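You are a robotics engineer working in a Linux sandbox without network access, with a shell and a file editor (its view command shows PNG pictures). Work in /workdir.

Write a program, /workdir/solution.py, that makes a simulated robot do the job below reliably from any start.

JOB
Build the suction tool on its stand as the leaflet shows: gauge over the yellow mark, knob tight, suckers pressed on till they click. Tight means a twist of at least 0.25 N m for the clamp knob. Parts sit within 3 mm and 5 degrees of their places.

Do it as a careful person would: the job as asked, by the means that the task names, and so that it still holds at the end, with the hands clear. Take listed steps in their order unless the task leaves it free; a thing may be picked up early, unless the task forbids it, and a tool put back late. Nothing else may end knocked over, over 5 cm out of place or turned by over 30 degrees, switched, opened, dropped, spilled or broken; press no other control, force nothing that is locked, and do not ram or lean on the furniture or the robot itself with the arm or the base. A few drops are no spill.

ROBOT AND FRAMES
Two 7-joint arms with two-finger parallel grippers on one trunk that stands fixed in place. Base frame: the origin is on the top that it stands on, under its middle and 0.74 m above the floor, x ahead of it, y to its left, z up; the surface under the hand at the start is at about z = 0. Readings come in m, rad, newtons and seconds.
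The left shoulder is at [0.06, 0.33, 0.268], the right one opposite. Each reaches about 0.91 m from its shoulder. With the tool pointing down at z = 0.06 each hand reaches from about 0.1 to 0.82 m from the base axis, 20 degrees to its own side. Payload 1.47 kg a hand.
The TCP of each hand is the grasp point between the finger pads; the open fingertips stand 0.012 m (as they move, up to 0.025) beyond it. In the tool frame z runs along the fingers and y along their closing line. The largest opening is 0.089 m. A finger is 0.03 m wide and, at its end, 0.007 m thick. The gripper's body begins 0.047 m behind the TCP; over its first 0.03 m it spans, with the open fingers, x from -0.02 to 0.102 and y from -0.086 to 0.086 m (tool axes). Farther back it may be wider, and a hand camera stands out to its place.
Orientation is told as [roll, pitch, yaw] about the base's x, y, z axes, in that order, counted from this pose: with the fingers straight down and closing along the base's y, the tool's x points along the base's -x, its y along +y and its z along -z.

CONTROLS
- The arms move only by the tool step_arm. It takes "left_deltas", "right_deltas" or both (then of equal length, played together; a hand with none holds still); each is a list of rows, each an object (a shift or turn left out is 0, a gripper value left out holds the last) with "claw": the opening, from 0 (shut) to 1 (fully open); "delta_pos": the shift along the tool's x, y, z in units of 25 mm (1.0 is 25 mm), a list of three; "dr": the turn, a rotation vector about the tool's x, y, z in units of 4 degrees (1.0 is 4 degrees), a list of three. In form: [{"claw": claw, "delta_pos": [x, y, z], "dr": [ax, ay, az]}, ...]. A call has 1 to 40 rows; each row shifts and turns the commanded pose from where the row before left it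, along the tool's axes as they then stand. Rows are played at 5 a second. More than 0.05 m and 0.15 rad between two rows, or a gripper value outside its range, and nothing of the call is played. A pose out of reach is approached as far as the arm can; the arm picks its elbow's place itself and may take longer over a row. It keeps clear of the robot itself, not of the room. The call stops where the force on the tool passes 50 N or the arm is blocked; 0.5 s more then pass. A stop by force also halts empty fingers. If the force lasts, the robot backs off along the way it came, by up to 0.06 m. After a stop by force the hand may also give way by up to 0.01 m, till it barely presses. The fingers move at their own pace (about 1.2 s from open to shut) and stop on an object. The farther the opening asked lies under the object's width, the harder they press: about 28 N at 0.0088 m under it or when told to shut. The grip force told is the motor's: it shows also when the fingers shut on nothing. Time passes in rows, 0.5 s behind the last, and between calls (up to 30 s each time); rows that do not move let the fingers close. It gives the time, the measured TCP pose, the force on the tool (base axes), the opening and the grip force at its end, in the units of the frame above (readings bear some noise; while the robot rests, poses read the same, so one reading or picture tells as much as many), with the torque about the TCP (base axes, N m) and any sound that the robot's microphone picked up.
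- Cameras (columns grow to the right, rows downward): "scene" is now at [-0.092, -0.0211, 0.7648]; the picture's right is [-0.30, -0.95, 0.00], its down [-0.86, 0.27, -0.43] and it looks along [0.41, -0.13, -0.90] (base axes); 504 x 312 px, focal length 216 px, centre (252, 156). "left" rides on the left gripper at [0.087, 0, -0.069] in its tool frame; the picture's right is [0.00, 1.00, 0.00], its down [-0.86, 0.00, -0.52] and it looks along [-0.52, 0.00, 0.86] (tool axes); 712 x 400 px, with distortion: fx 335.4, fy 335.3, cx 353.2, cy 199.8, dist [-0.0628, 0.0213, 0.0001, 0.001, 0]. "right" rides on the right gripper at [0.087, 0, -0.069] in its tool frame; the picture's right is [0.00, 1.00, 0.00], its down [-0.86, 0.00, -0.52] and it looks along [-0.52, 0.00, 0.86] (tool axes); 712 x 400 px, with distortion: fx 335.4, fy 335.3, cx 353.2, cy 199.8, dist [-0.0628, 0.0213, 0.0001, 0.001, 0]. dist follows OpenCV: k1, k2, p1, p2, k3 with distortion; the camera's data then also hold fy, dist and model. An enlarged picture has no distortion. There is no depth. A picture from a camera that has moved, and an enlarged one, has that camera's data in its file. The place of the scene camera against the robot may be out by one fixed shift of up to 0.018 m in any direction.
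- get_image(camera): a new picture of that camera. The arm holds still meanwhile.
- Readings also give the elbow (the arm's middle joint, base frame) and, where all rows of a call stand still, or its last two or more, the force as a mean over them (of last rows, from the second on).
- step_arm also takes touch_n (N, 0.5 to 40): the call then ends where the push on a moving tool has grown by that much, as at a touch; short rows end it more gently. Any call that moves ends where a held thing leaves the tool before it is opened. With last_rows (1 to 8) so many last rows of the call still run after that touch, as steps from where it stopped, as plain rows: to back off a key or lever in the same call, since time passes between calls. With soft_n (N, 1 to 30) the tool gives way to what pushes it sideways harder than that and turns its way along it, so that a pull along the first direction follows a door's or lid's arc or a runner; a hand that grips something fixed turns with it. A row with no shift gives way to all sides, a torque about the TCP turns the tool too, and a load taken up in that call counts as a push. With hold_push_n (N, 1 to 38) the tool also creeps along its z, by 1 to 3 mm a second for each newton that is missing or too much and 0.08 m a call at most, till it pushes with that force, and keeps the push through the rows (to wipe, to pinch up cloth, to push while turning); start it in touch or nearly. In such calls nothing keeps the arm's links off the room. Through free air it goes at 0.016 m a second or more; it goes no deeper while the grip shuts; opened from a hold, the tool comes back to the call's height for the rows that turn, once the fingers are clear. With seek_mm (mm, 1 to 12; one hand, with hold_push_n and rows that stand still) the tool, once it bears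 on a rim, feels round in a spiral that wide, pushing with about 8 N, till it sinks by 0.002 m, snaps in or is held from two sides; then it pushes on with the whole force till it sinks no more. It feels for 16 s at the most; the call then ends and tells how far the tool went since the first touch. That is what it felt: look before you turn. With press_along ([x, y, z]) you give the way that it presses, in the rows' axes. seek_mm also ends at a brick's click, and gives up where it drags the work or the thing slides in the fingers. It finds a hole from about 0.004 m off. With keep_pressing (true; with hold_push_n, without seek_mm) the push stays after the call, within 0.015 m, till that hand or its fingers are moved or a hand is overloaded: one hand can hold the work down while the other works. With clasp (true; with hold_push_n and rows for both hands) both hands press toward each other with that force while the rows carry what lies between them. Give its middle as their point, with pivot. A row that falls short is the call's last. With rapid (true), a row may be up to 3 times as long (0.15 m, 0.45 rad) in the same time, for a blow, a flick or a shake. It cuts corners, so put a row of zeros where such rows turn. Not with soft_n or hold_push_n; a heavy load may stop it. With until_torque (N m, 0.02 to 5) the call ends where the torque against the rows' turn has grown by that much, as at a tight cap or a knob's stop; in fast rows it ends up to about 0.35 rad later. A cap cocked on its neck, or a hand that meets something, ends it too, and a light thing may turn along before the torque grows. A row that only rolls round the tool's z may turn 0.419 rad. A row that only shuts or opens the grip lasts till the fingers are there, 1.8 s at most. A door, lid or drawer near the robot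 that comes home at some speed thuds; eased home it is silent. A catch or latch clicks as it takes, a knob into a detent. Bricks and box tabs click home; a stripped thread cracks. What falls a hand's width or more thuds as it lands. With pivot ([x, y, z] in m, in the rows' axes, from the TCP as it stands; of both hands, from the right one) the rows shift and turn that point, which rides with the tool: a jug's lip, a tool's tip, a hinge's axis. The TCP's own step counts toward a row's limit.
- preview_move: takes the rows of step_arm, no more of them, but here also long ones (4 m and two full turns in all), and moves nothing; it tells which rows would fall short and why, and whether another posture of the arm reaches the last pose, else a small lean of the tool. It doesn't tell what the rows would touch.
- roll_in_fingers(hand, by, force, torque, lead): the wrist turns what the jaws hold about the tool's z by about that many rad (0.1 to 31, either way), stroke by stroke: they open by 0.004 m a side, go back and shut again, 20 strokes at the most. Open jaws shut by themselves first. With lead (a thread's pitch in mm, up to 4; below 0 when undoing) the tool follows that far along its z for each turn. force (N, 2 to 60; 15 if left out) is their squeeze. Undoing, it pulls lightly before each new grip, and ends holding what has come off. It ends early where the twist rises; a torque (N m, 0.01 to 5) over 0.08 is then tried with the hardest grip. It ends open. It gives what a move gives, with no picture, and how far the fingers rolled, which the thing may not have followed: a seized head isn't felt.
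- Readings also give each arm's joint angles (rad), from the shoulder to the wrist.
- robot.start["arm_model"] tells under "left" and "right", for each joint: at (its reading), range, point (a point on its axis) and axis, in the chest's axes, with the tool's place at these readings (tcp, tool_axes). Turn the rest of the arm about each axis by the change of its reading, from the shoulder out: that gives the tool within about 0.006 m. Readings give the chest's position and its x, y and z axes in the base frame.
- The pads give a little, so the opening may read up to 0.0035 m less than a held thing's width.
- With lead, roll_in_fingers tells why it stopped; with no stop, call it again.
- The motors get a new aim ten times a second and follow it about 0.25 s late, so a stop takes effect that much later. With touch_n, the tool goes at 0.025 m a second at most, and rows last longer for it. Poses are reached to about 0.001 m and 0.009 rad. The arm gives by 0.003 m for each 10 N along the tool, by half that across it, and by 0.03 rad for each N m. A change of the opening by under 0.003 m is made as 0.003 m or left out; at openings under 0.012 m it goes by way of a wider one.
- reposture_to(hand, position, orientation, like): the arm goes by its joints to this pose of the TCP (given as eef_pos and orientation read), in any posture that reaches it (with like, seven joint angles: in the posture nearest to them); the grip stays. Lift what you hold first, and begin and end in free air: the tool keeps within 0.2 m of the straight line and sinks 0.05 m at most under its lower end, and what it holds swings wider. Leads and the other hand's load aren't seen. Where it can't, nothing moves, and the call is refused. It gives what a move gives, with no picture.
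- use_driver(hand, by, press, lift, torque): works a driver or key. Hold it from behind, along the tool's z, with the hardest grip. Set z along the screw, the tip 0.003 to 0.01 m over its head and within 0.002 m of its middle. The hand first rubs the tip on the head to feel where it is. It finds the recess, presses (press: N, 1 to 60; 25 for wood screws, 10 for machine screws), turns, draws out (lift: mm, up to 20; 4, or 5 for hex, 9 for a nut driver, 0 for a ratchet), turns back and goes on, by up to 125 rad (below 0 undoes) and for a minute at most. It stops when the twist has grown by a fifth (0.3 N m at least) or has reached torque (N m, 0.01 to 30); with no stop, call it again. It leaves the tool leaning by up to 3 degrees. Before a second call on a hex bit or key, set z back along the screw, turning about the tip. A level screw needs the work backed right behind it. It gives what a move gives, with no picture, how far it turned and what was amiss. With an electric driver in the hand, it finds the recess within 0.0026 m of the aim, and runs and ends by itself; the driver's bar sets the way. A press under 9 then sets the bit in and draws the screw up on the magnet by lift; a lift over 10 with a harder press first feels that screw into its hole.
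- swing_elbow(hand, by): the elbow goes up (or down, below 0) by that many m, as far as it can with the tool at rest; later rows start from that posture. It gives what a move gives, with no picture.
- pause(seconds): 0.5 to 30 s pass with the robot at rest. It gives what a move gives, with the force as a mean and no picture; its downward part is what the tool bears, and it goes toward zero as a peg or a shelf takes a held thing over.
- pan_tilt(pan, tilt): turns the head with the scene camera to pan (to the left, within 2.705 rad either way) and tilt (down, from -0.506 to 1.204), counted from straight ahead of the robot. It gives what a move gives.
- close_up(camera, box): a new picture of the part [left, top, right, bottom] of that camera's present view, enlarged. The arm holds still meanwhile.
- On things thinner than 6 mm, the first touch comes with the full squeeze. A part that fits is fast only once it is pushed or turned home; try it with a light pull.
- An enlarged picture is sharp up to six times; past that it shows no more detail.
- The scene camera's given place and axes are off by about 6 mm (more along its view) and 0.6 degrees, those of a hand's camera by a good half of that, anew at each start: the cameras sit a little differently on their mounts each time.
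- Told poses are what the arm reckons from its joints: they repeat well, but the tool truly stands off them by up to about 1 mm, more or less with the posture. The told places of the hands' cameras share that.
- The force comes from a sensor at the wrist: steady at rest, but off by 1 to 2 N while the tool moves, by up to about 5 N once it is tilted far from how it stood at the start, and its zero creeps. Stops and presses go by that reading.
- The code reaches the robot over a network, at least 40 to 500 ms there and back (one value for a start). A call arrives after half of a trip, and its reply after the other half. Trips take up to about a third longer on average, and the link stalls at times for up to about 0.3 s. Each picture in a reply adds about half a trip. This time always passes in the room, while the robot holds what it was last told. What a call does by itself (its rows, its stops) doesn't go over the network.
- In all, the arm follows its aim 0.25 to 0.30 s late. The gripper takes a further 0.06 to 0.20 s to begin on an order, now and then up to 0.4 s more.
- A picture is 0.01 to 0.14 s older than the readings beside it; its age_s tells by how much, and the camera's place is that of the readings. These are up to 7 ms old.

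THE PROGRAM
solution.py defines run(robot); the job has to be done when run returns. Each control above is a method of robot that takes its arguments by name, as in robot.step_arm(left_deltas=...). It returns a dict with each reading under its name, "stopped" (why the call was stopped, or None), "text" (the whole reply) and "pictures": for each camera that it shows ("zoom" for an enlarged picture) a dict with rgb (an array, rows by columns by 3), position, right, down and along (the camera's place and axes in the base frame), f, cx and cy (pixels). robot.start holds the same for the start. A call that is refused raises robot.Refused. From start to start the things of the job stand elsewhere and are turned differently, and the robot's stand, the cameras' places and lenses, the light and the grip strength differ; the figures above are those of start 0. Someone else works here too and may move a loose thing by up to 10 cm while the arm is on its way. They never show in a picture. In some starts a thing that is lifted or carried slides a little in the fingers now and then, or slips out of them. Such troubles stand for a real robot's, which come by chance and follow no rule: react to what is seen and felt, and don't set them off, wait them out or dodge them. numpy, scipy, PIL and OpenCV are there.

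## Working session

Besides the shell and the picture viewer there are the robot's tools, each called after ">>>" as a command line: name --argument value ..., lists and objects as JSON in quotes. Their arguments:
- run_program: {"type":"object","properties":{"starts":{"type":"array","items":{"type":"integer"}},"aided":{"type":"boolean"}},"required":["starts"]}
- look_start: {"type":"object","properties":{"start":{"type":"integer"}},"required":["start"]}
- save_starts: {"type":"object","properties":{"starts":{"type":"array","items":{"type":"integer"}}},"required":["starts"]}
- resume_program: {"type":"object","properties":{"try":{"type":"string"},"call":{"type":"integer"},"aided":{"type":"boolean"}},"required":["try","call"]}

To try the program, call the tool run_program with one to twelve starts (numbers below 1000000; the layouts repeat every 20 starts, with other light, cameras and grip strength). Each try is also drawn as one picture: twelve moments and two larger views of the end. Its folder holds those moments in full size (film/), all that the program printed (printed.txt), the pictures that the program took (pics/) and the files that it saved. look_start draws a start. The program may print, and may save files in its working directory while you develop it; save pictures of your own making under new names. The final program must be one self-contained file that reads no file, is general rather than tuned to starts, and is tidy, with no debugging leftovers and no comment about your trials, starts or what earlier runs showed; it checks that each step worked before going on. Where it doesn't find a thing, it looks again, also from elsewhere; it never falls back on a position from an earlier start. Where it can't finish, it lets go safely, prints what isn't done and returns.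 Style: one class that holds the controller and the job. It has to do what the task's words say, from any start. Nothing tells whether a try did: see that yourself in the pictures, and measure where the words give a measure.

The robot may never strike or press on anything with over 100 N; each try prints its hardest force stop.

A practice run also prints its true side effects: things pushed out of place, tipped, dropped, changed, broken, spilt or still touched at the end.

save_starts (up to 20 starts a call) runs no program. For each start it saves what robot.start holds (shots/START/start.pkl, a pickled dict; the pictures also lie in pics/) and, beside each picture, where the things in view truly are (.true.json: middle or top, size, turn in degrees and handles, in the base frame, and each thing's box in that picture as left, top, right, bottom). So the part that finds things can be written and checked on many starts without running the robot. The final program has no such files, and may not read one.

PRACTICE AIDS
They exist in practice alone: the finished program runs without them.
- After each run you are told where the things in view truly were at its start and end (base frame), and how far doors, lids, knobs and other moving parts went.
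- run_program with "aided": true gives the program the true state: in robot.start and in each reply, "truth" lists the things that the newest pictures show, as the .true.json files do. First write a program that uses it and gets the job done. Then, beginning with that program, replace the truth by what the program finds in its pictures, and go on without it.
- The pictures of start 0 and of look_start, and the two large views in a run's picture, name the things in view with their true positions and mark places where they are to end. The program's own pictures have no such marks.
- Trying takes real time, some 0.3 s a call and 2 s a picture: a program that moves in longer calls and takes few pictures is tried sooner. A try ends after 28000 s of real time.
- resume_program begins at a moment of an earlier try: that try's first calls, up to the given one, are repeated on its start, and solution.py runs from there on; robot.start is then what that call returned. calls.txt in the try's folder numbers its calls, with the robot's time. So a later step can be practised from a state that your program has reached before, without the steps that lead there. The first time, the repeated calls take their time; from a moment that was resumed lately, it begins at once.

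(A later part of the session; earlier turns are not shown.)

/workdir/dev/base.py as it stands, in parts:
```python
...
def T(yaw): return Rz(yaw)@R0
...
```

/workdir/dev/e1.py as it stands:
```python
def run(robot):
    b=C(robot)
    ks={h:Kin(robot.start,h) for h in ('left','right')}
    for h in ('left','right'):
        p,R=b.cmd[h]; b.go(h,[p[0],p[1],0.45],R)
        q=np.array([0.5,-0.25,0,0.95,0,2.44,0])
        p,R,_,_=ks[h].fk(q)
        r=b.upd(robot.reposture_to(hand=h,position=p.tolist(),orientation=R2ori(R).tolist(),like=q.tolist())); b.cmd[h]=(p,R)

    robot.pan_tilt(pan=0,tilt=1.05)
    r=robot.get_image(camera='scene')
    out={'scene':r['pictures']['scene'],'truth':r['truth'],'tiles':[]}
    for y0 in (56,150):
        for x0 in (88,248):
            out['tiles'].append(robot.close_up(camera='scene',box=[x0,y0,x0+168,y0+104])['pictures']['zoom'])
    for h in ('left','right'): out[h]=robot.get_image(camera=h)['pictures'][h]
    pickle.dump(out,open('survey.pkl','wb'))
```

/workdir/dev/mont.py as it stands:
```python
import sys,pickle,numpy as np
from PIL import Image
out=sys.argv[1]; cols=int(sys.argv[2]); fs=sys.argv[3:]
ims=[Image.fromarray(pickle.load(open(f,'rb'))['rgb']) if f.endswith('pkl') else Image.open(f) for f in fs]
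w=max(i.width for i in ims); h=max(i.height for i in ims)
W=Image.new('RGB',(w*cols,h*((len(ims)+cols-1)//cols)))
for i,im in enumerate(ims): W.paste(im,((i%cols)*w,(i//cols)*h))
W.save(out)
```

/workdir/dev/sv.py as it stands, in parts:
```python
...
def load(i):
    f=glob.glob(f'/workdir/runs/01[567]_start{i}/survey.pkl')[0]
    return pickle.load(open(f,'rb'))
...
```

View /workdir/dev/t.png

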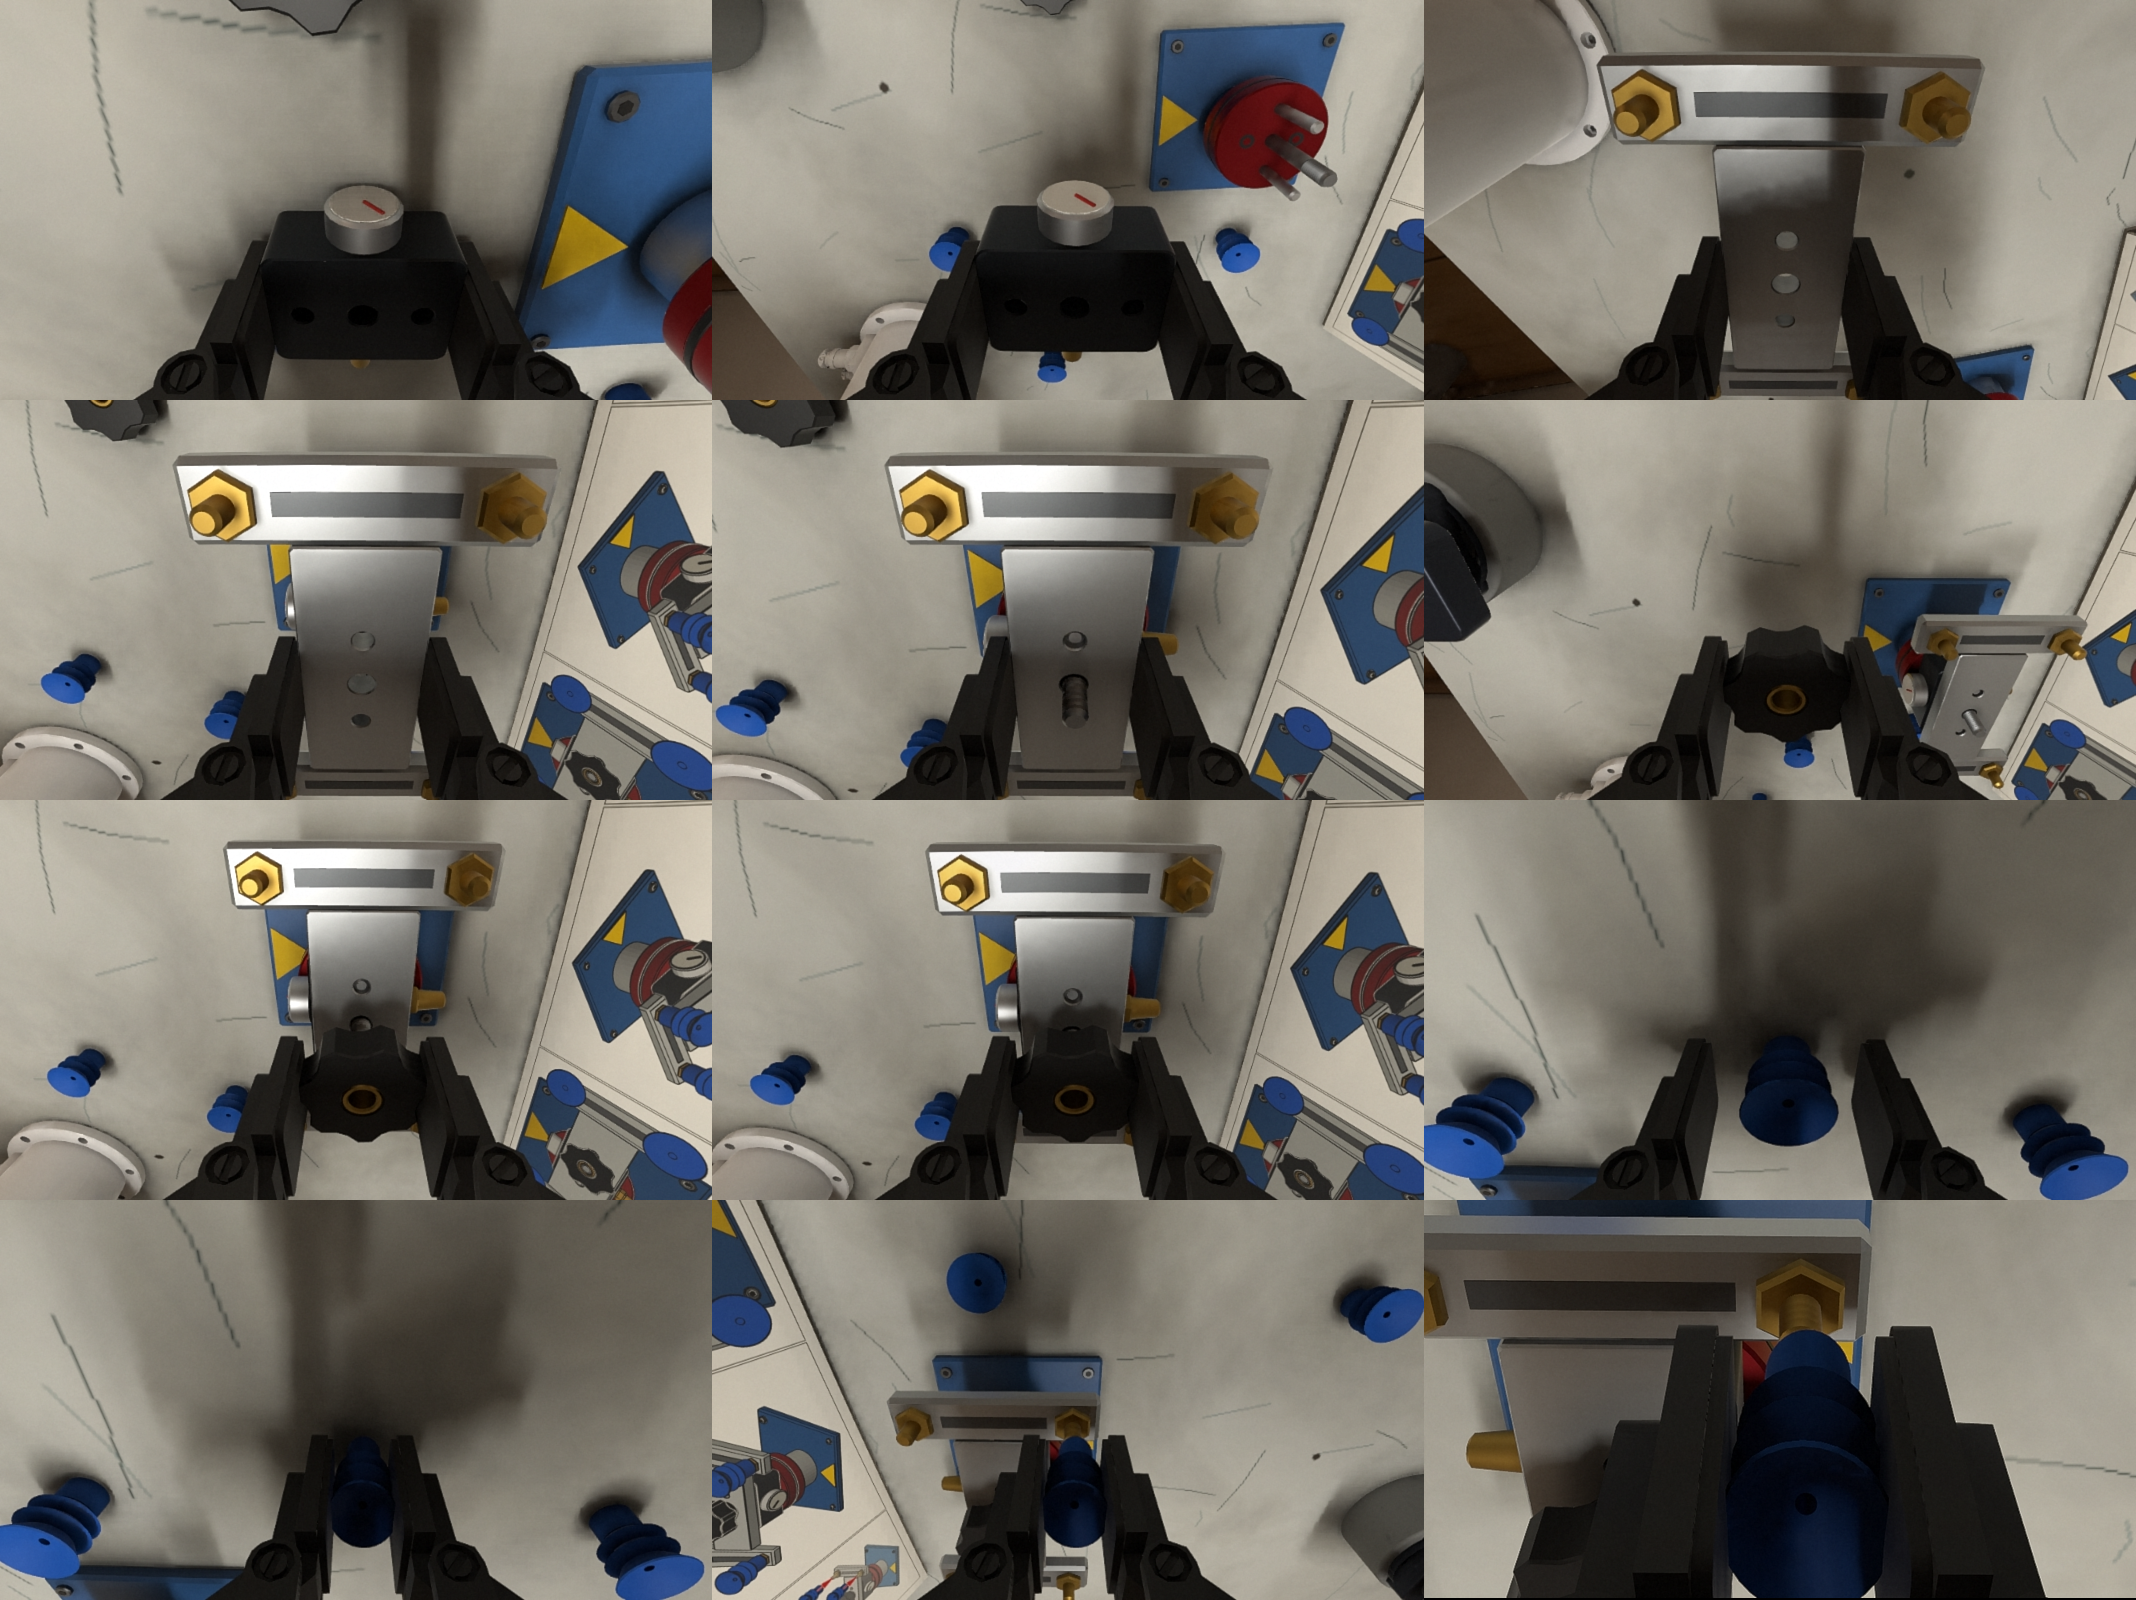

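```bash
cd /workdir; python3 dev/mont.py dev/t.png 2 runs/005_start0/{suck0,suck1,knob1}.pkl runs/013_start0/ez.pkl; python3 - <<'E'
import json,glob,numpy as np
for i in range(20):
    t=json.load(open(f'/workdir/shots/{i}/pics/000_scene.true.json'))['things']
    import sys; sys.path.insert(0,'/workdir/dev')
    from sv import load
    t=load(i)['truth']
    o=[]
    for a in t:
        if 'leaf' in a['name']: continue
        x,y=a['centre'][:2]; rl=np.hypot(x-.06,y-.33); rr=np.hypot(x-.06,y+.33)
        if min(rl,rr)<0.24 or min(rl,rr)>0.62 or np.hypot(x,y)<0.17: o.append((a['name'].split()[-1],x,y,round(rl,2),round(rr,2)))
    print(i,len(t),set(a['foot_top_z'][0] for a in t),o)
E
```

```text
0 7 {0.0} [('frame', 0.227, 0.183, np.float64(0.22), np.float64(0.54)), ('sucker', 0.129, -0.191, np.float64(0.53), np.float64(0.16)), ('sucker', 0.197, -0.349, np.float64(0.69), np.float64(0.14)), ('sucker', 0.24, -0.228, np.float64(0.59), np.float64(0.21))]
1 7 {0.0} [('frame', 0.12, 0.143, np.float64(0.2), np.float64(0.48)), ('sucker', 0.21, -0.183, np.float64(0.53), np.float64(0.21))]
2 7 {0.0} [('block', 0.121, -0.082, np.float64(0.42), np.float64(0.26)), ('sucker', 0.268, -0.213, np.float64(0.58), np.float64(0.24))]
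3 7 {0.0} [('block', 0.182, -0.262, np.float64(0.6), np.float64(0.14)), ('frame', 0.158, 0.004, np.float64(0.34), np.float64(0.35)), ('sucker', 0.726, -0.302, np.float64(0.92), np.float64(0.67))]
4 7 {0.0} [('sucker', 0.243, -0.187, np.float64(0.55), np.float64(0.23))]
5 7 {0.0} [('block', 0.128, -0.068, np.float64(0.4), np.float64(0.27)), ('sucker', 0.27, -0.28, np.float64(0.65), np.float64(0.22))]
6 7 {0.0} [('block', 0.217, 0.309, np.float64(0.16), np.float64(0.66)), ('sucker', 0.19, 0.22, np.float64(0.17), np.float64(0.57))]
7 7 {0.0} [('sucker', 0.245, -0.194, np.float64(0.56), np.float64(0.23))]
8 7 {0.0} [('block', 0.165, -0.025, np.float64(0.37), np.float64(0.32)), ('sucker', 0.241, -0.197, np.float64(0.56), np.float64(0.22))]
9 7 {0.0} [('frame', 0.118, 0.076, np.float64(0.26), np.float64(0.41)), ('knob', 0.261, -0.266, np.float64(0.63), np.float64(0.21))]
10 7 {0.0} []
11 7 {0.0} [('block', 0.211, -0.298, np.float64(0.65), np.float64(0.15))]
12 7 {0.0} [('block', 0.195, -0.154, np.float64(0.5), np.float64(0.22))]
13 7 {0.0} [('block', 0.224, -0.196, np.float64(0.55), np.float64(0.21))]
14 7 {0.0} [('block', 0.208, -0.189, np.float64(0.54), np.float64(0.2))]
15 7 {0.0} [('frame', 0.181, 0.15, np.float64(0.22), np.float64(0.5)), ('knob', 0.109, -0.237, np.float64(0.57), np.float64(0.11)), ('sucker', 0.141, -0.157, np.float64(0.49), np.float64(0.19)), ('sucker', 0.275, -0.257, np.float64(0.63), np.float64(0.23))]
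16 7 {0.0} []
17 7 {0.0} [('frame', 0.156, 0.021, np.float64(0.32), np.float64(0.36))]
18 7 {0.0} [('block', 0.13, -0.187, np.float64(0.52), np.float64(0.16))]
19 7 {0.0} [('knob', 0.714, -0.328, np.float64(0.93), np.float64(0.65)), ('sucker', 0.243, -0.221, np.float64(0.58), np.float64(0.21))]
```

View /workdir/dev/t.png

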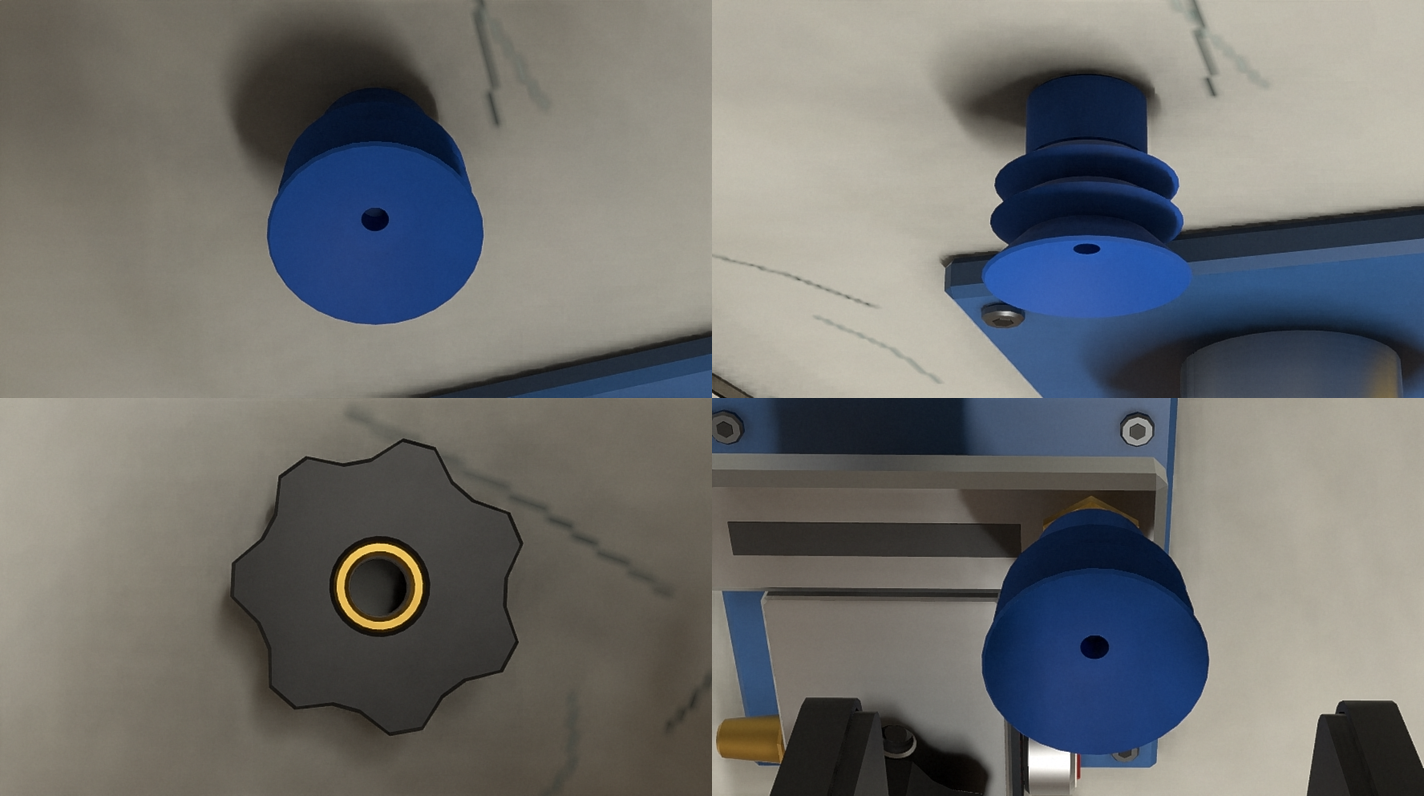

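```bash
cd /workdir; cat > dev/p1_geo.py <<'E'
import itertools

import cv2
import numpy as np
from scipy.optimize import least_squares
from scipy.spatial import ConvexHull
from scipy.spatial.transform import Rotation

MM = 0.001
DEG = np.pi / 180
UP = np.array([0.0, 0.0, 1.0])
DOWN = np.diag([-1.0, 1.0, -1.0, 1.0])


# ---------------------------------------------------------------- poses (4 x 4 matrices)

def pose(position=(0, 0, 0), turn=(0, 0, 0)):
    result = np.eye(4)
    result[:3, :3] = Rotation.from_rotvec(turn).as_matrix()
    result[:3, 3] = position
    return result


def level(x, y, z, yaw):
    return pose((x, y, z), (0, 0, yaw))


def moved(start, shift=(0, 0, 0), turn=(0, 0, 0)):
    """The pose shifted along, and turned in place about, the base's axes."""
    result = pose(start[:3, 3] + shift, turn)
    result[:3, :3] = result[:3, :3] @ start[:3, :3]
    return result


def apply(frame, points):
    return np.asarray(points) @ frame[:3, :3].T + frame[:3, 3]


def inverse(frame):
    return np.linalg.inv(frame)


def turn_between(start, end):
    return Rotation.from_matrix(end[:3, :3] @ start[:3, :3].T).as_rotvec()


def distance(start, end):
    return np.linalg.norm(end[:3, 3] - start[:3, 3])


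def yaw_of(frame):
    return np.arctan2(frame[1, 0], frame[0, 0])


def tilt_of(frame):
    return np.arccos(np.clip(frame[2, 2], -1, 1))


def wrap(angle, period=2 * np.pi):
    return (angle + period / 2) % period - period / 2


def unit(vectors):
    return vectors / np.maximum(np.linalg.norm(vectors, axis=-1, keepdims=True), 1e-12)


# ---------------------------------------------------------------- shapes (drawn in mm)

# For each colour: the picture layer that shows it, and the sign of its contrast there.
COLOURS = {"black": (0, -1), "white": (0, 1), "metal": (0, 0),
           "blue": (1, -1), "brass": (1, 1), "red": (2, 1)}


def ring(radius, z, x=0.0, y=0.0, corners=24, phase=0.0):
    angles = phase + np.arange(corners) * 2 * np.pi / corners
    return np.column_stack([x + radius * np.cos(angles), y + radius * np.sin(angles),
                            np.full(corners, float(z))])


def oblong(length, width, z, x=0.0, y=0.0, corner=0.0, steps=2):
    points = []
    for quarter, (sx, sy) in enumerate([(1, 1), (-1, 1), (-1, -1), (1, -1)]):
        for angle in (quarter + np.linspace(0, 1, steps if corner else 1)) * np.pi / 2:
            points.append([x + sx * (length / 2 - corner) + corner * np.cos(angle),
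                           y + sy * (width / 2 - corner) + corner * np.sin(angle), z])
    return np.array(points)


def solid(colour, *outlines):
    """A convex body round the outlines, with its edges and the faces on both sides of each."""
    points = np.vstack(outlines) * MM
    hull = ConvexHull(points)
    edges = []
    for face, (corners, others) in enumerate(zip(hull.simplices, hull.neighbors)):
        for k, other in enumerate(others):
            one, two = hull.equations[face, :3], hull.equations[other, :3]
            if other > face and one @ two < 0.99999:
                edges.append((*points[np.delete(corners, k)], one, two, one + two))
    return {"colour": colour, "edges": edges, "points": points[hull.vertices],
            "planes": np.unique(hull.equations.round(7), axis=0)}


def mark(colour, outline):
    """A flat marking or a hole's rim, drawn anticlockwise as seen from its open side."""
    points = np.asarray(outline, float) * MM
    following = np.roll(points, -1, axis=0)
    normal = unit(np.cross(points, following).sum(axis=0))
    return {"colour": colour,
            "edges": [(a, b, normal, -normal, np.cross(b - a, normal)) for a, b in zip(points, following)]}


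def shape(*pieces, spacing=1.2):
    """Join solids and marks, and spread sample points along all their edges."""
    rows = []
    for piece in pieces:
        for a, b, one, two, out in piece["edges"]:
            length = np.linalg.norm(b - a)
            count = int(np.ceil(length / (spacing * MM)))
            rows += [[*(a + (b - a) * (k + 0.5) / count), *(b - a) / count, *one, *two, *out,
                      *COLOURS[piece["colour"]], "planes" not in piece] for k in range(count)]
    rows = np.array(rows)
    solids = [piece for piece in pieces if "planes" in piece]
    return {"point": rows[:, 0:3], "step": rows[:, 3:6], "one": rows[:, 6:9], "two": rows[:, 9:12],
            "out": rows[:, 12:15], "layer": rows[:, 15].astype(int), "sign": rows[:, 16],
            "marked": rows[:, 17] > 0, "solids": solids,
            "corners": np.vstack([piece["points"] for piece in solids])}

E
cat > dev/p3_fit.py <<'E'

# ---------------------------------------------------------------- pictures

def make_view(picture, correction):
    """A picture as three layers (brightness, yellow against blue, red against green) with its camera."""
    rgb = picture["rgb"].astype(np.float32)
    brightest = rgb.max(axis=2)
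    grey = (rgb.min(axis=2) > 0.65 * brightest) & (brightest > 40) & (brightest < 240)
    if grey.mean() > 0.02:
        cast = np.median(rgb[grey], axis=0)
        rgb *= cast.mean() / cast
    red, green, blue = cv2.split(cv2.GaussianBlur(rgb, (0, 0), 0.8))
    told = np.eye(4)
    told[:3] = np.column_stack([picture[key] for key in ("right", "down", "along", "position")])
    told[:3, :3] = Rotation.from_matrix(told[:3, :3]).as_matrix()
    return {"layers": cv2.merge([(red + green + blue) / 3, (red + green) / 2 - blue, red - green]),
            "told": told, "camera": told @ correction, "size": np.array(rgb.shape[1::-1]),
            "f": picture["f"], "centre": np.array([picture["cx"], picture["cy"]]) - 0.5}


def project(view, points):
    local = apply(inverse(view["camera"]), points)
    return view["centre"] + view["f"] * local[..., :2] / np.maximum(local[..., 2:], 1e-3)


def on_plane(view, pixels, height):
    flat = (np.asarray(pixels, float) - view["centre"]) / view["f"]
    rays = np.concatenate([flat, np.ones(flat.shape[:-1] + (1,))], axis=-1) @ view["camera"][:3, :3].T
    eye = view["camera"][:3, 3]
    return eye + rays * (height - eye[2]) / np.minimum(rays[..., 2:], -1e-3)


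def in_picture(view, pixels, margin=3):
    return np.all((pixels > margin) & (pixels < view["size"] - 1 - margin), axis=-1)


def ray_hits(piece, eye, points, reach, inset):
    """Whether the rays from the eye through the points meet the solid within reach times their length."""
    planes = piece["planes"]
    gap = -(planes[:, :3] @ eye + planes[:, 3] + inset)
    rate = (points - eye) @ planes[:, :3].T
    along = gap / np.where(np.abs(rate) < 1e-12, 1e-12, rate)
    enter = np.where(rate < 0, along, 0).max(axis=1)
    return enter < np.minimum(np.where(rate >= 0, along, np.inf).min(axis=1), reach)


def visible_edges(view, model, place, others=()):
    """The model's edge samples that this view can show, with the contrast to expect across each."""
    eye = view["camera"][:3, 3]
    ray = model["point"] - apply(inverse(place), eye)
    one, two = (np.sum(ray * model[side], axis=1) < 0 for side in ("one", "two"))
    crease = one & two & (np.sum(model["one"] * model["two"], axis=1) < 0.85)
    index = np.flatnonzero(np.where(model["marked"], one, (one != two) | crease))
    points = apply(place, model["point"][index])
    across = unit(np.cross(ray[index], model["step"][index]))
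    across *= np.sign(np.sum(across * model["out"][index], axis=1))[:, None]
    beside = points + 0.5 * MM * across @ place[:3, :3].T
    layer, sign = model["layer"][index], model["sign"][index]
    seen, plain = in_picture(view, project(view, points)), crease[index]
    for body, at in [(model, place), *others]:
        back = inverse(at)
        for piece in body["solids"]:
            seen &= ~ray_hits(piece, apply(back, eye), apply(back, points), 1.0,
                              0.15 * MM if body is model else 0.0)
            alike = (layer == COLOURS[piece["colour"]][0]) & (sign == COLOURS[piece["colour"]][1])
            plain |= (alike & ~model["marked"][index]
                      & ray_hits(piece, apply(back, eye), apply(back, beside), np.inf, 0.0))
    index, plain = index[seen], plain[seen]
    ends = [project(view, apply(place, model["point"][index] + side * model["step"][index] / 2))
            for side in (-1, 1)]
    return {"point": model["point"][index], "step": model["step"][index], "out": model["out"][index],
            "layer": np.where(plain, 0, layer[seen]), "sign": np.where(plain, 0, sign[seen]),
            "weight": np.linalg.norm(ends[1] - ends[0], axis=1) * np.where(plain, 0.3, 1.0),
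            "outline": ~plain}


def edge_normals(view, edges, place):
    """Pixels and outward picture normals of the samples, and how a shift in space moves them."""
    points = apply(place, edges["point"])
    ray = points - view["camera"][:3, 3]
    across = unit(np.cross(ray, edges["step"] @ place[:3, :3].T))
    across *= np.sign(np.sum(across * (edges["out"] @ place[:3, :3].T), axis=1))[:, None]
    flat = across @ view["camera"][:3, :2]
    size = np.maximum(np.linalg.norm(flat, axis=1, keepdims=True), 1e-6)
    gain = view["f"] / (ray @ view["camera"][:3, 2])[:, None] / size
    return project(view, points), flat / size, across * gain


def match_edges(view, edges, pixels, normals, width):
    """For each sample, the offset (px) and the strength (0 to 1) of the likeliest edge across it."""
    reach = int(2.5 * width) + 3
    offsets = np.arange(-reach, reach + 1)
    line = pixels[:, None] + offsets[None, :, None] * normals[:, None]
    aside = normals[:, None, ::-1] * (1, -1)
    values = sum(cv2.remap(view["layers"], (line + k * aside).astype(np.float32), None,
                           cv2.INTER_LINEAR, borderMode=cv2.BORDER_REPLICATE) for k in (-1, 0, 1)) / 3
    rows = np.arange(len(pixels))
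    profile = values[rows, :, edges["layer"]]
    fall = profile[:, :-2] - profile[:, 2:]
    sign = edges["sign"][:, None]
    fall = np.where(sign == 0, np.abs(fall), fall * sign)
    contrast = np.maximum(fall / (values[:, 1:-1, 0] + 15), 0)[:, 1:-1]
    before, middle, after = fall[:, :-2], fall[:, 1:-1], fall[:, 2:]
    strength = contrast ** 2 / (contrast ** 2 + 0.1 ** 2) * ((middle >= before) & (middle > after))
    spot = offsets[2:-2] + 0.5 * (after - before) / np.maximum(2 * middle - before - after, 1e-6)
    best = np.argmax(strength * np.exp(-0.5 * np.minimum(spot / width, 6) ** 2), axis=1)
    return np.clip(spot[rows, best], -reach, reach), strength[rows, best]


def fit(view, model, guess, spread, others=(), reach=2.0, axes=np.eye(3)):
    """Fit the model's edges to the picture, from within about reach mm.

    spread is how far the pose may lie from the guess: three shifts (mm) and three turns (degrees)
    about the axes. Gives the pose and the share of its outline that was found.
    """
    scale = np.array(spread, float) * np.repeat([MM, DEG], 3)
    change, place, share = np.zeros(6), guess, 0.0
    width = reach * MM * view["f"] / distance(view["camera"], guess)
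    for step, width in enumerate(np.r_[np.geomspace(max(width, 1.5), 1.2, 9), [1.2] * 3]):
        if step % 4 == 0:
            edges = visible_edges(view, model, place, others)
            if edges["weight"][edges["outline"]].sum() < 30:
                return guess, 0.0
        pixels, normals, pull = edge_normals(view, edges, place)
        offset, strength = match_edges(view, edges, pixels, normals, width)
        lever = edges["point"] @ place[:3, :3].T
        slope = np.hstack([pull @ axes, np.cross(lever, pull) @ axes]) * scale
        update = np.zeros(6)
        for _ in range(3):
            miss = (offset - slope @ update) / width
            weight = edges["weight"] * strength / (1 + miss ** 2) ** 2 / (5 * width ** 2)
            update = np.linalg.solve((slope.T * weight) @ slope + np.eye(6),
                                     slope.T @ (weight * offset) - change)
        change += update
        place = moved(guess, axes @ (change * scale)[:3], axes @ (change * scale)[3:])
        found = strength / (1 + (offset / 2.0) ** 4)
        share = np.average(found, weights=edges["weight"] * edges["outline"])
    return place, share


def search(view, model, guesses, reach, others=()):
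    """Slide each guess over its level by up to reach mm; gives the one whose outline is best borne out."""
    per_mm = MM * view["f"] / distance(view["camera"], guesses[0])
    blur = max(1.0, 0.7 * per_mm, reach * per_mm / 20)
    smooth = cv2.GaussianBlur(view["layers"], (0, 0), blur)
    slopes = np.stack([cv2.Sobel(smooth, cv2.CV_32F, 1, 0), cv2.Sobel(smooth, cv2.CV_32F, 0, 1)], axis=-1)
    slopes *= blur / 8 / (smooth[:, :, :1, None] + 15)
    side = np.arange(-reach, reach + 1e-6, 1.3 * blur / per_mm) * MM
    shifts = np.array([(x, y, 0) for x in side for y in side])
    best, best_score = guesses[0], -np.inf
    for guess in guesses:
        edges = visible_edges(view, model, guess, others)
        weight = np.cumsum(edges["weight"] * edges["outline"])
        if not len(weight) or weight[-1] < 10:
            continue
        chosen = np.searchsorted(weight, (np.arange(150) + 0.5) / 150 * weight[-1])
        edges = {key: value[chosen] for key, value in edges.items()}
        normals = edge_normals(view, edges, guess)[1]
        pixels = project(view, apply(guess, edges["point"]) + shifts[:, None])
        u, v = np.moveaxis(np.clip(pixels.round().astype(int), 0, view["size"] - 1), -1, 0)
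        slope = slopes[v, u, edges["layer"]]
        fall = -np.sum(slope * normals, axis=-1)
        fall = np.where(edges["sign"] == 0, 0.5 * np.abs(fall), np.maximum(fall * edges["sign"], 0))
        scores = np.mean(fall ** 2 / (np.sum(slope ** 2, axis=-1) + 0.06 ** 2) * in_picture(view, pixels), axis=1)
        if scores.max() > best_score:
            best, best_score = moved(guess, shifts[scores.argmax()]), scores.max()
    return best

E
cat > dev/p2_models.py <<'E'

def stand_shape(D):
    return shape(
        solid("blue", oblong(D.a, D.a, 0, corner=D.c), oblong(D.a, D.a, D.h-D.c, corner=D.c), oblong(D.a-2*D.c, D.a-2*D.c, D.h)),
        mark("brass", [(D.t0, -D.tw, D.h+.3), (D.t0, D.tw, D.h+.3), (D.t1, 0, D.h+.3)]),
        solid("metal", ring(D.rc, D.h), ring(D.rc, D.f0)),
        solid("red", ring(D.rf, D.f0, corners=40), ring(D.rf, 50-D.fc, corners=40), ring(D.rf-D.fc, 50, corners=40)),
        *[solid("metal", ring(3, 50, y=y), ring(3, D.p-D.pc, y=y), ring(3-D.pc, D.p, y=y)) for y in (-18, 18)],
        solid("metal", ring(4, 50), ring(4, D.s-D.pc), ring(4-D.pc, D.s)))
stand_D=dict(a=110,c=1.5,h=8.5,t0=52,tw=17.2,t1=28,rc=20,f0=36,rf=31.5,fc=0.7,p=81.5,pc=0.8,s=98.5)

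def along_x(outline, z):
    return outline[:, [2, 0, 1]] + (0, 0, z)

def block_shape(D):
    return shape(
        solid("black", *[oblong(D.w, D.l, z, corner=D.c, steps=4) for z in (0, D.h)]),
        *[mark("black", ring(r, D.h, y=y)) for r, y in ((D.r1, -18), (D.r0, 0), (D.r1, 18))],
        solid("white", along_x(ring(D.gr, D.g0), 12), along_x(ring(D.gr, D.g1), 12)),
        solid("brass", *[along_x(ring(D.hr, x, corners=6), 12) for x in (-22, -D.h1)]),
        solid("brass", along_x(ring(D.s0, -D.h1), 12), along_x(ring(D.s1, -D.sl), 12)))
block_D=dict(w=44,l=56,c=4,h=24,r1=3.75,r0=4.8,gr=10,g0=23,g1=33,hr=7,h1=26,s0=5,s1=4,sl=39)

def frame_shape(D):
    pieces = [solid("metal", oblong(D.w, D.l, 0), oblong(D.w, D.l, D.h)),
              *[mark("metal", ring(r, D.h, y=y)) for r, y in ((D.r1, -18), (D.r0, 0), (D.r1, 18))]]
    for y in (-D.y, D.y):
        pieces += [solid("metal", oblong(D.bl, D.bw, 0, y=y, corner=D.c), oblong(D.bl, D.bw, D.bh-D.c, y=y, corner=D.c), oblong(D.bl-2*D.c, D.bw-2*D.c, D.bh, y=y)),
                   mark("black", oblong(D.sl, D.sw, D.bh+.2, y=y))]
        for x in (-D.x, D.x):
            pieces += [solid("brass", *[ring(D.hr, z, x, y, corners=6, phase=np.pi/6) for z in (D.bh, D.hh)]),
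                       solid("brass", ring(D.nr, D.hh, x, y), ring(D.nr, D.nh-D.nc, x, y), ring(D.nr-D.nc, D.nh, x, y))]
    return shape(*pieces)
frame_D=dict(w=40,l=97,h=10,r1=3.75,r0=4.8,y=60,bl=92,bw=20,c=1.5,bh=10,sl=46,sw=6,x=34,hr=8.5,hh=14,nr=3.5,nh=24,nc=0.8)

def knob_shape(D):
    def lobe(k, z):
        angles = (k + np.array([-D.b, -D.a, D.a, D.b])) * 2 * np.pi / 7
        radii = np.array([D.r1, D.r0, D.r0, D.r1])
        return np.column_stack([radii * np.cos(angles), radii * np.sin(angles), np.full(4, z)])
    return shape(
        *[solid("black", lobe(k, D.z0), lobe(k, D.z1)) for k in range(7)],
        solid("black", *[lobe(k, z)[[0, 3]] for k in range(7) for z in (D.z0, D.z1)]),
        solid("black", ring(D.hub, 0), ring(D.hub, D.z0)),
        mark("brass", ring(D.br, D.bz)), mark("black", ring(D.bi, D.bz)))
knob_D=dict(a=0.125,b=0.375,r0=20,r1=17,z0=8,z1=20.5,hub=12,br=6.2,bz=21,bi=4.3)

def sucker_shape(D):
    return shape(
        solid("blue", ring(D.n, 0, corners=32), ring(D.n, D.nz+3, corners=32)),
        solid("blue", ring(D.n, D.z1-3, corners=32), ring(D.r1, D.z1-D.t, corners=32), ring(D.r1, D.z1+D.t, corners=32), ring(D.n, D.z1+3, corners=32)),
        solid("blue", ring(D.n, D.z2-3, corners=32), ring(D.r2, D.z2-D.t, corners=32), ring(D.r2, D.z2+D.t, corners=32), ring(D.n, D.z2+3, corners=32)),
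        solid("blue", ring(D.n, D.c0, corners=32), ring(D.r, D.z-D.t2, corners=32), ring(D.r, D.z, corners=32)))
sucker_D=dict(n=9,nz=10,z1=13.5,r1=13,t=0.2,z2=19.5,r2=13.5,c0=23,r=15,z=29,t2=0.6)
E
cat > dev/L.py <<'E'
import pickle,types,glob,time
from PIL import Image
for f in ('p1_geo','p2_models','p3_fit'): exec(open(f'/workdir/dev/{f}.py').read())
def NS(d): return types.SimpleNamespace(**d)
def overlay(pic,view,items,scale=2,others=()):
    im=cv2.resize(pic['rgb'],None,fx=scale,fy=scale,interpolation=cv2.INTER_CUBIC)
    for m,pl in items:
        e=visible_edges(view,m,pl,[o for o in list(items)+list(others) if o[0] is not m])
        px=(project(view,apply(pl,e['point']))+.5)*scale-.5
        for p,o in zip(px,e['outline']):
            cv2.circle(im,(int(p[0]*16),int(p[1]*16)),16,(0,255,0) if o else (255,0,255),-1,cv2.LINE_AA,4)
    return im
def mont(ims,cols,out='/workdir/dev/t.png'):
    h=max(i.shape[0] for i in ims); w=max(i.shape[1] for i in ims)
    W=np.zeros((h*((len(ims)+cols-1)//cols),w*cols,3),np.uint8)
    for k,i in enumerate(ims): W[k//cols*h:k//cols*h+i.shape[0],k%cols*w:k%cols*w+i.shape[1]]=i
    Image.fromarray(W).save(out)
def P(f): return pickle.load(open('/workdir/'+f,'rb'))
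def show(T): return np.round(np.r_[T[:3,3]*1000,Rotation.from_matrix(T[:3,:3]).as_euler('xyz',degrees=True)],2)
np.set_printoptions(suppress=True,linewidth=160)
E
cat > dev/t.py <<'E'
exec(open('/workdir/dev/L.py').read())
c=np.load('dev/cal5.npy'); print(c)
X=pose((-2.4e-3,2.05e-3,7.9e-3),np.radians([0.17,-0.04,-0.46]))
m=stand_shape(NS(stand_D)); ims=[]
for i in range(5):
    pic=P(f'runs/005_start0/stand{i}.pkl'); v=make_view(pic,X)
    t=time.time()
    g=search(v,m,[level(.345,-.105,0,np.pi+a*DEG) for a in (-4,0,4)],20); t1=time.time()
    pl,sh=fit(v,m,g,[5,5,5,1,1,3]); print(show(g),show(pl),round(sh,2),round(t1-t,2),round(time.time()-t1,2))
    ims.append(overlay(pic,v,[(m,pl)],1.5))
mont([ims[k] for k in (0,1,2,4)],2)
E
python3 dev/t.py
```

```text
[-0.00237724  0.00205191  0.00785982  0.00303173 -0.0007798  -0.0079943 ]
[339.3 -99.    0.    0.    0.  180. ] [ 339.12  -97.33   -3.69    0.91   -0.6  -179.64] 0.71 0.09 0.05
[ 339.3 -100.3    0.     0.     0.   180. ] [ 339.18 -100.07   -1.34    0.07   -0.21 -179.88] 0.87 0.08 0.05
[339.3 -99.    0.    0.    0.  180. ] [ 339.42  -97.46   -1.64    0.79   -0.07 -179.82] 0.67 0.08 0.05
[ 338.   -96.4    0.     0.     0.  -176. ] [337.24 -95.67  -4.21   2.01   1.6  179.46] 0.66 0.09 0.05
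[340.6 -97.7   0.    0.    0.  180. ] [ 340.01  -98.34   -0.7     0.97   -0.22 -179.8 ] 0.47 0.08 0.05
```

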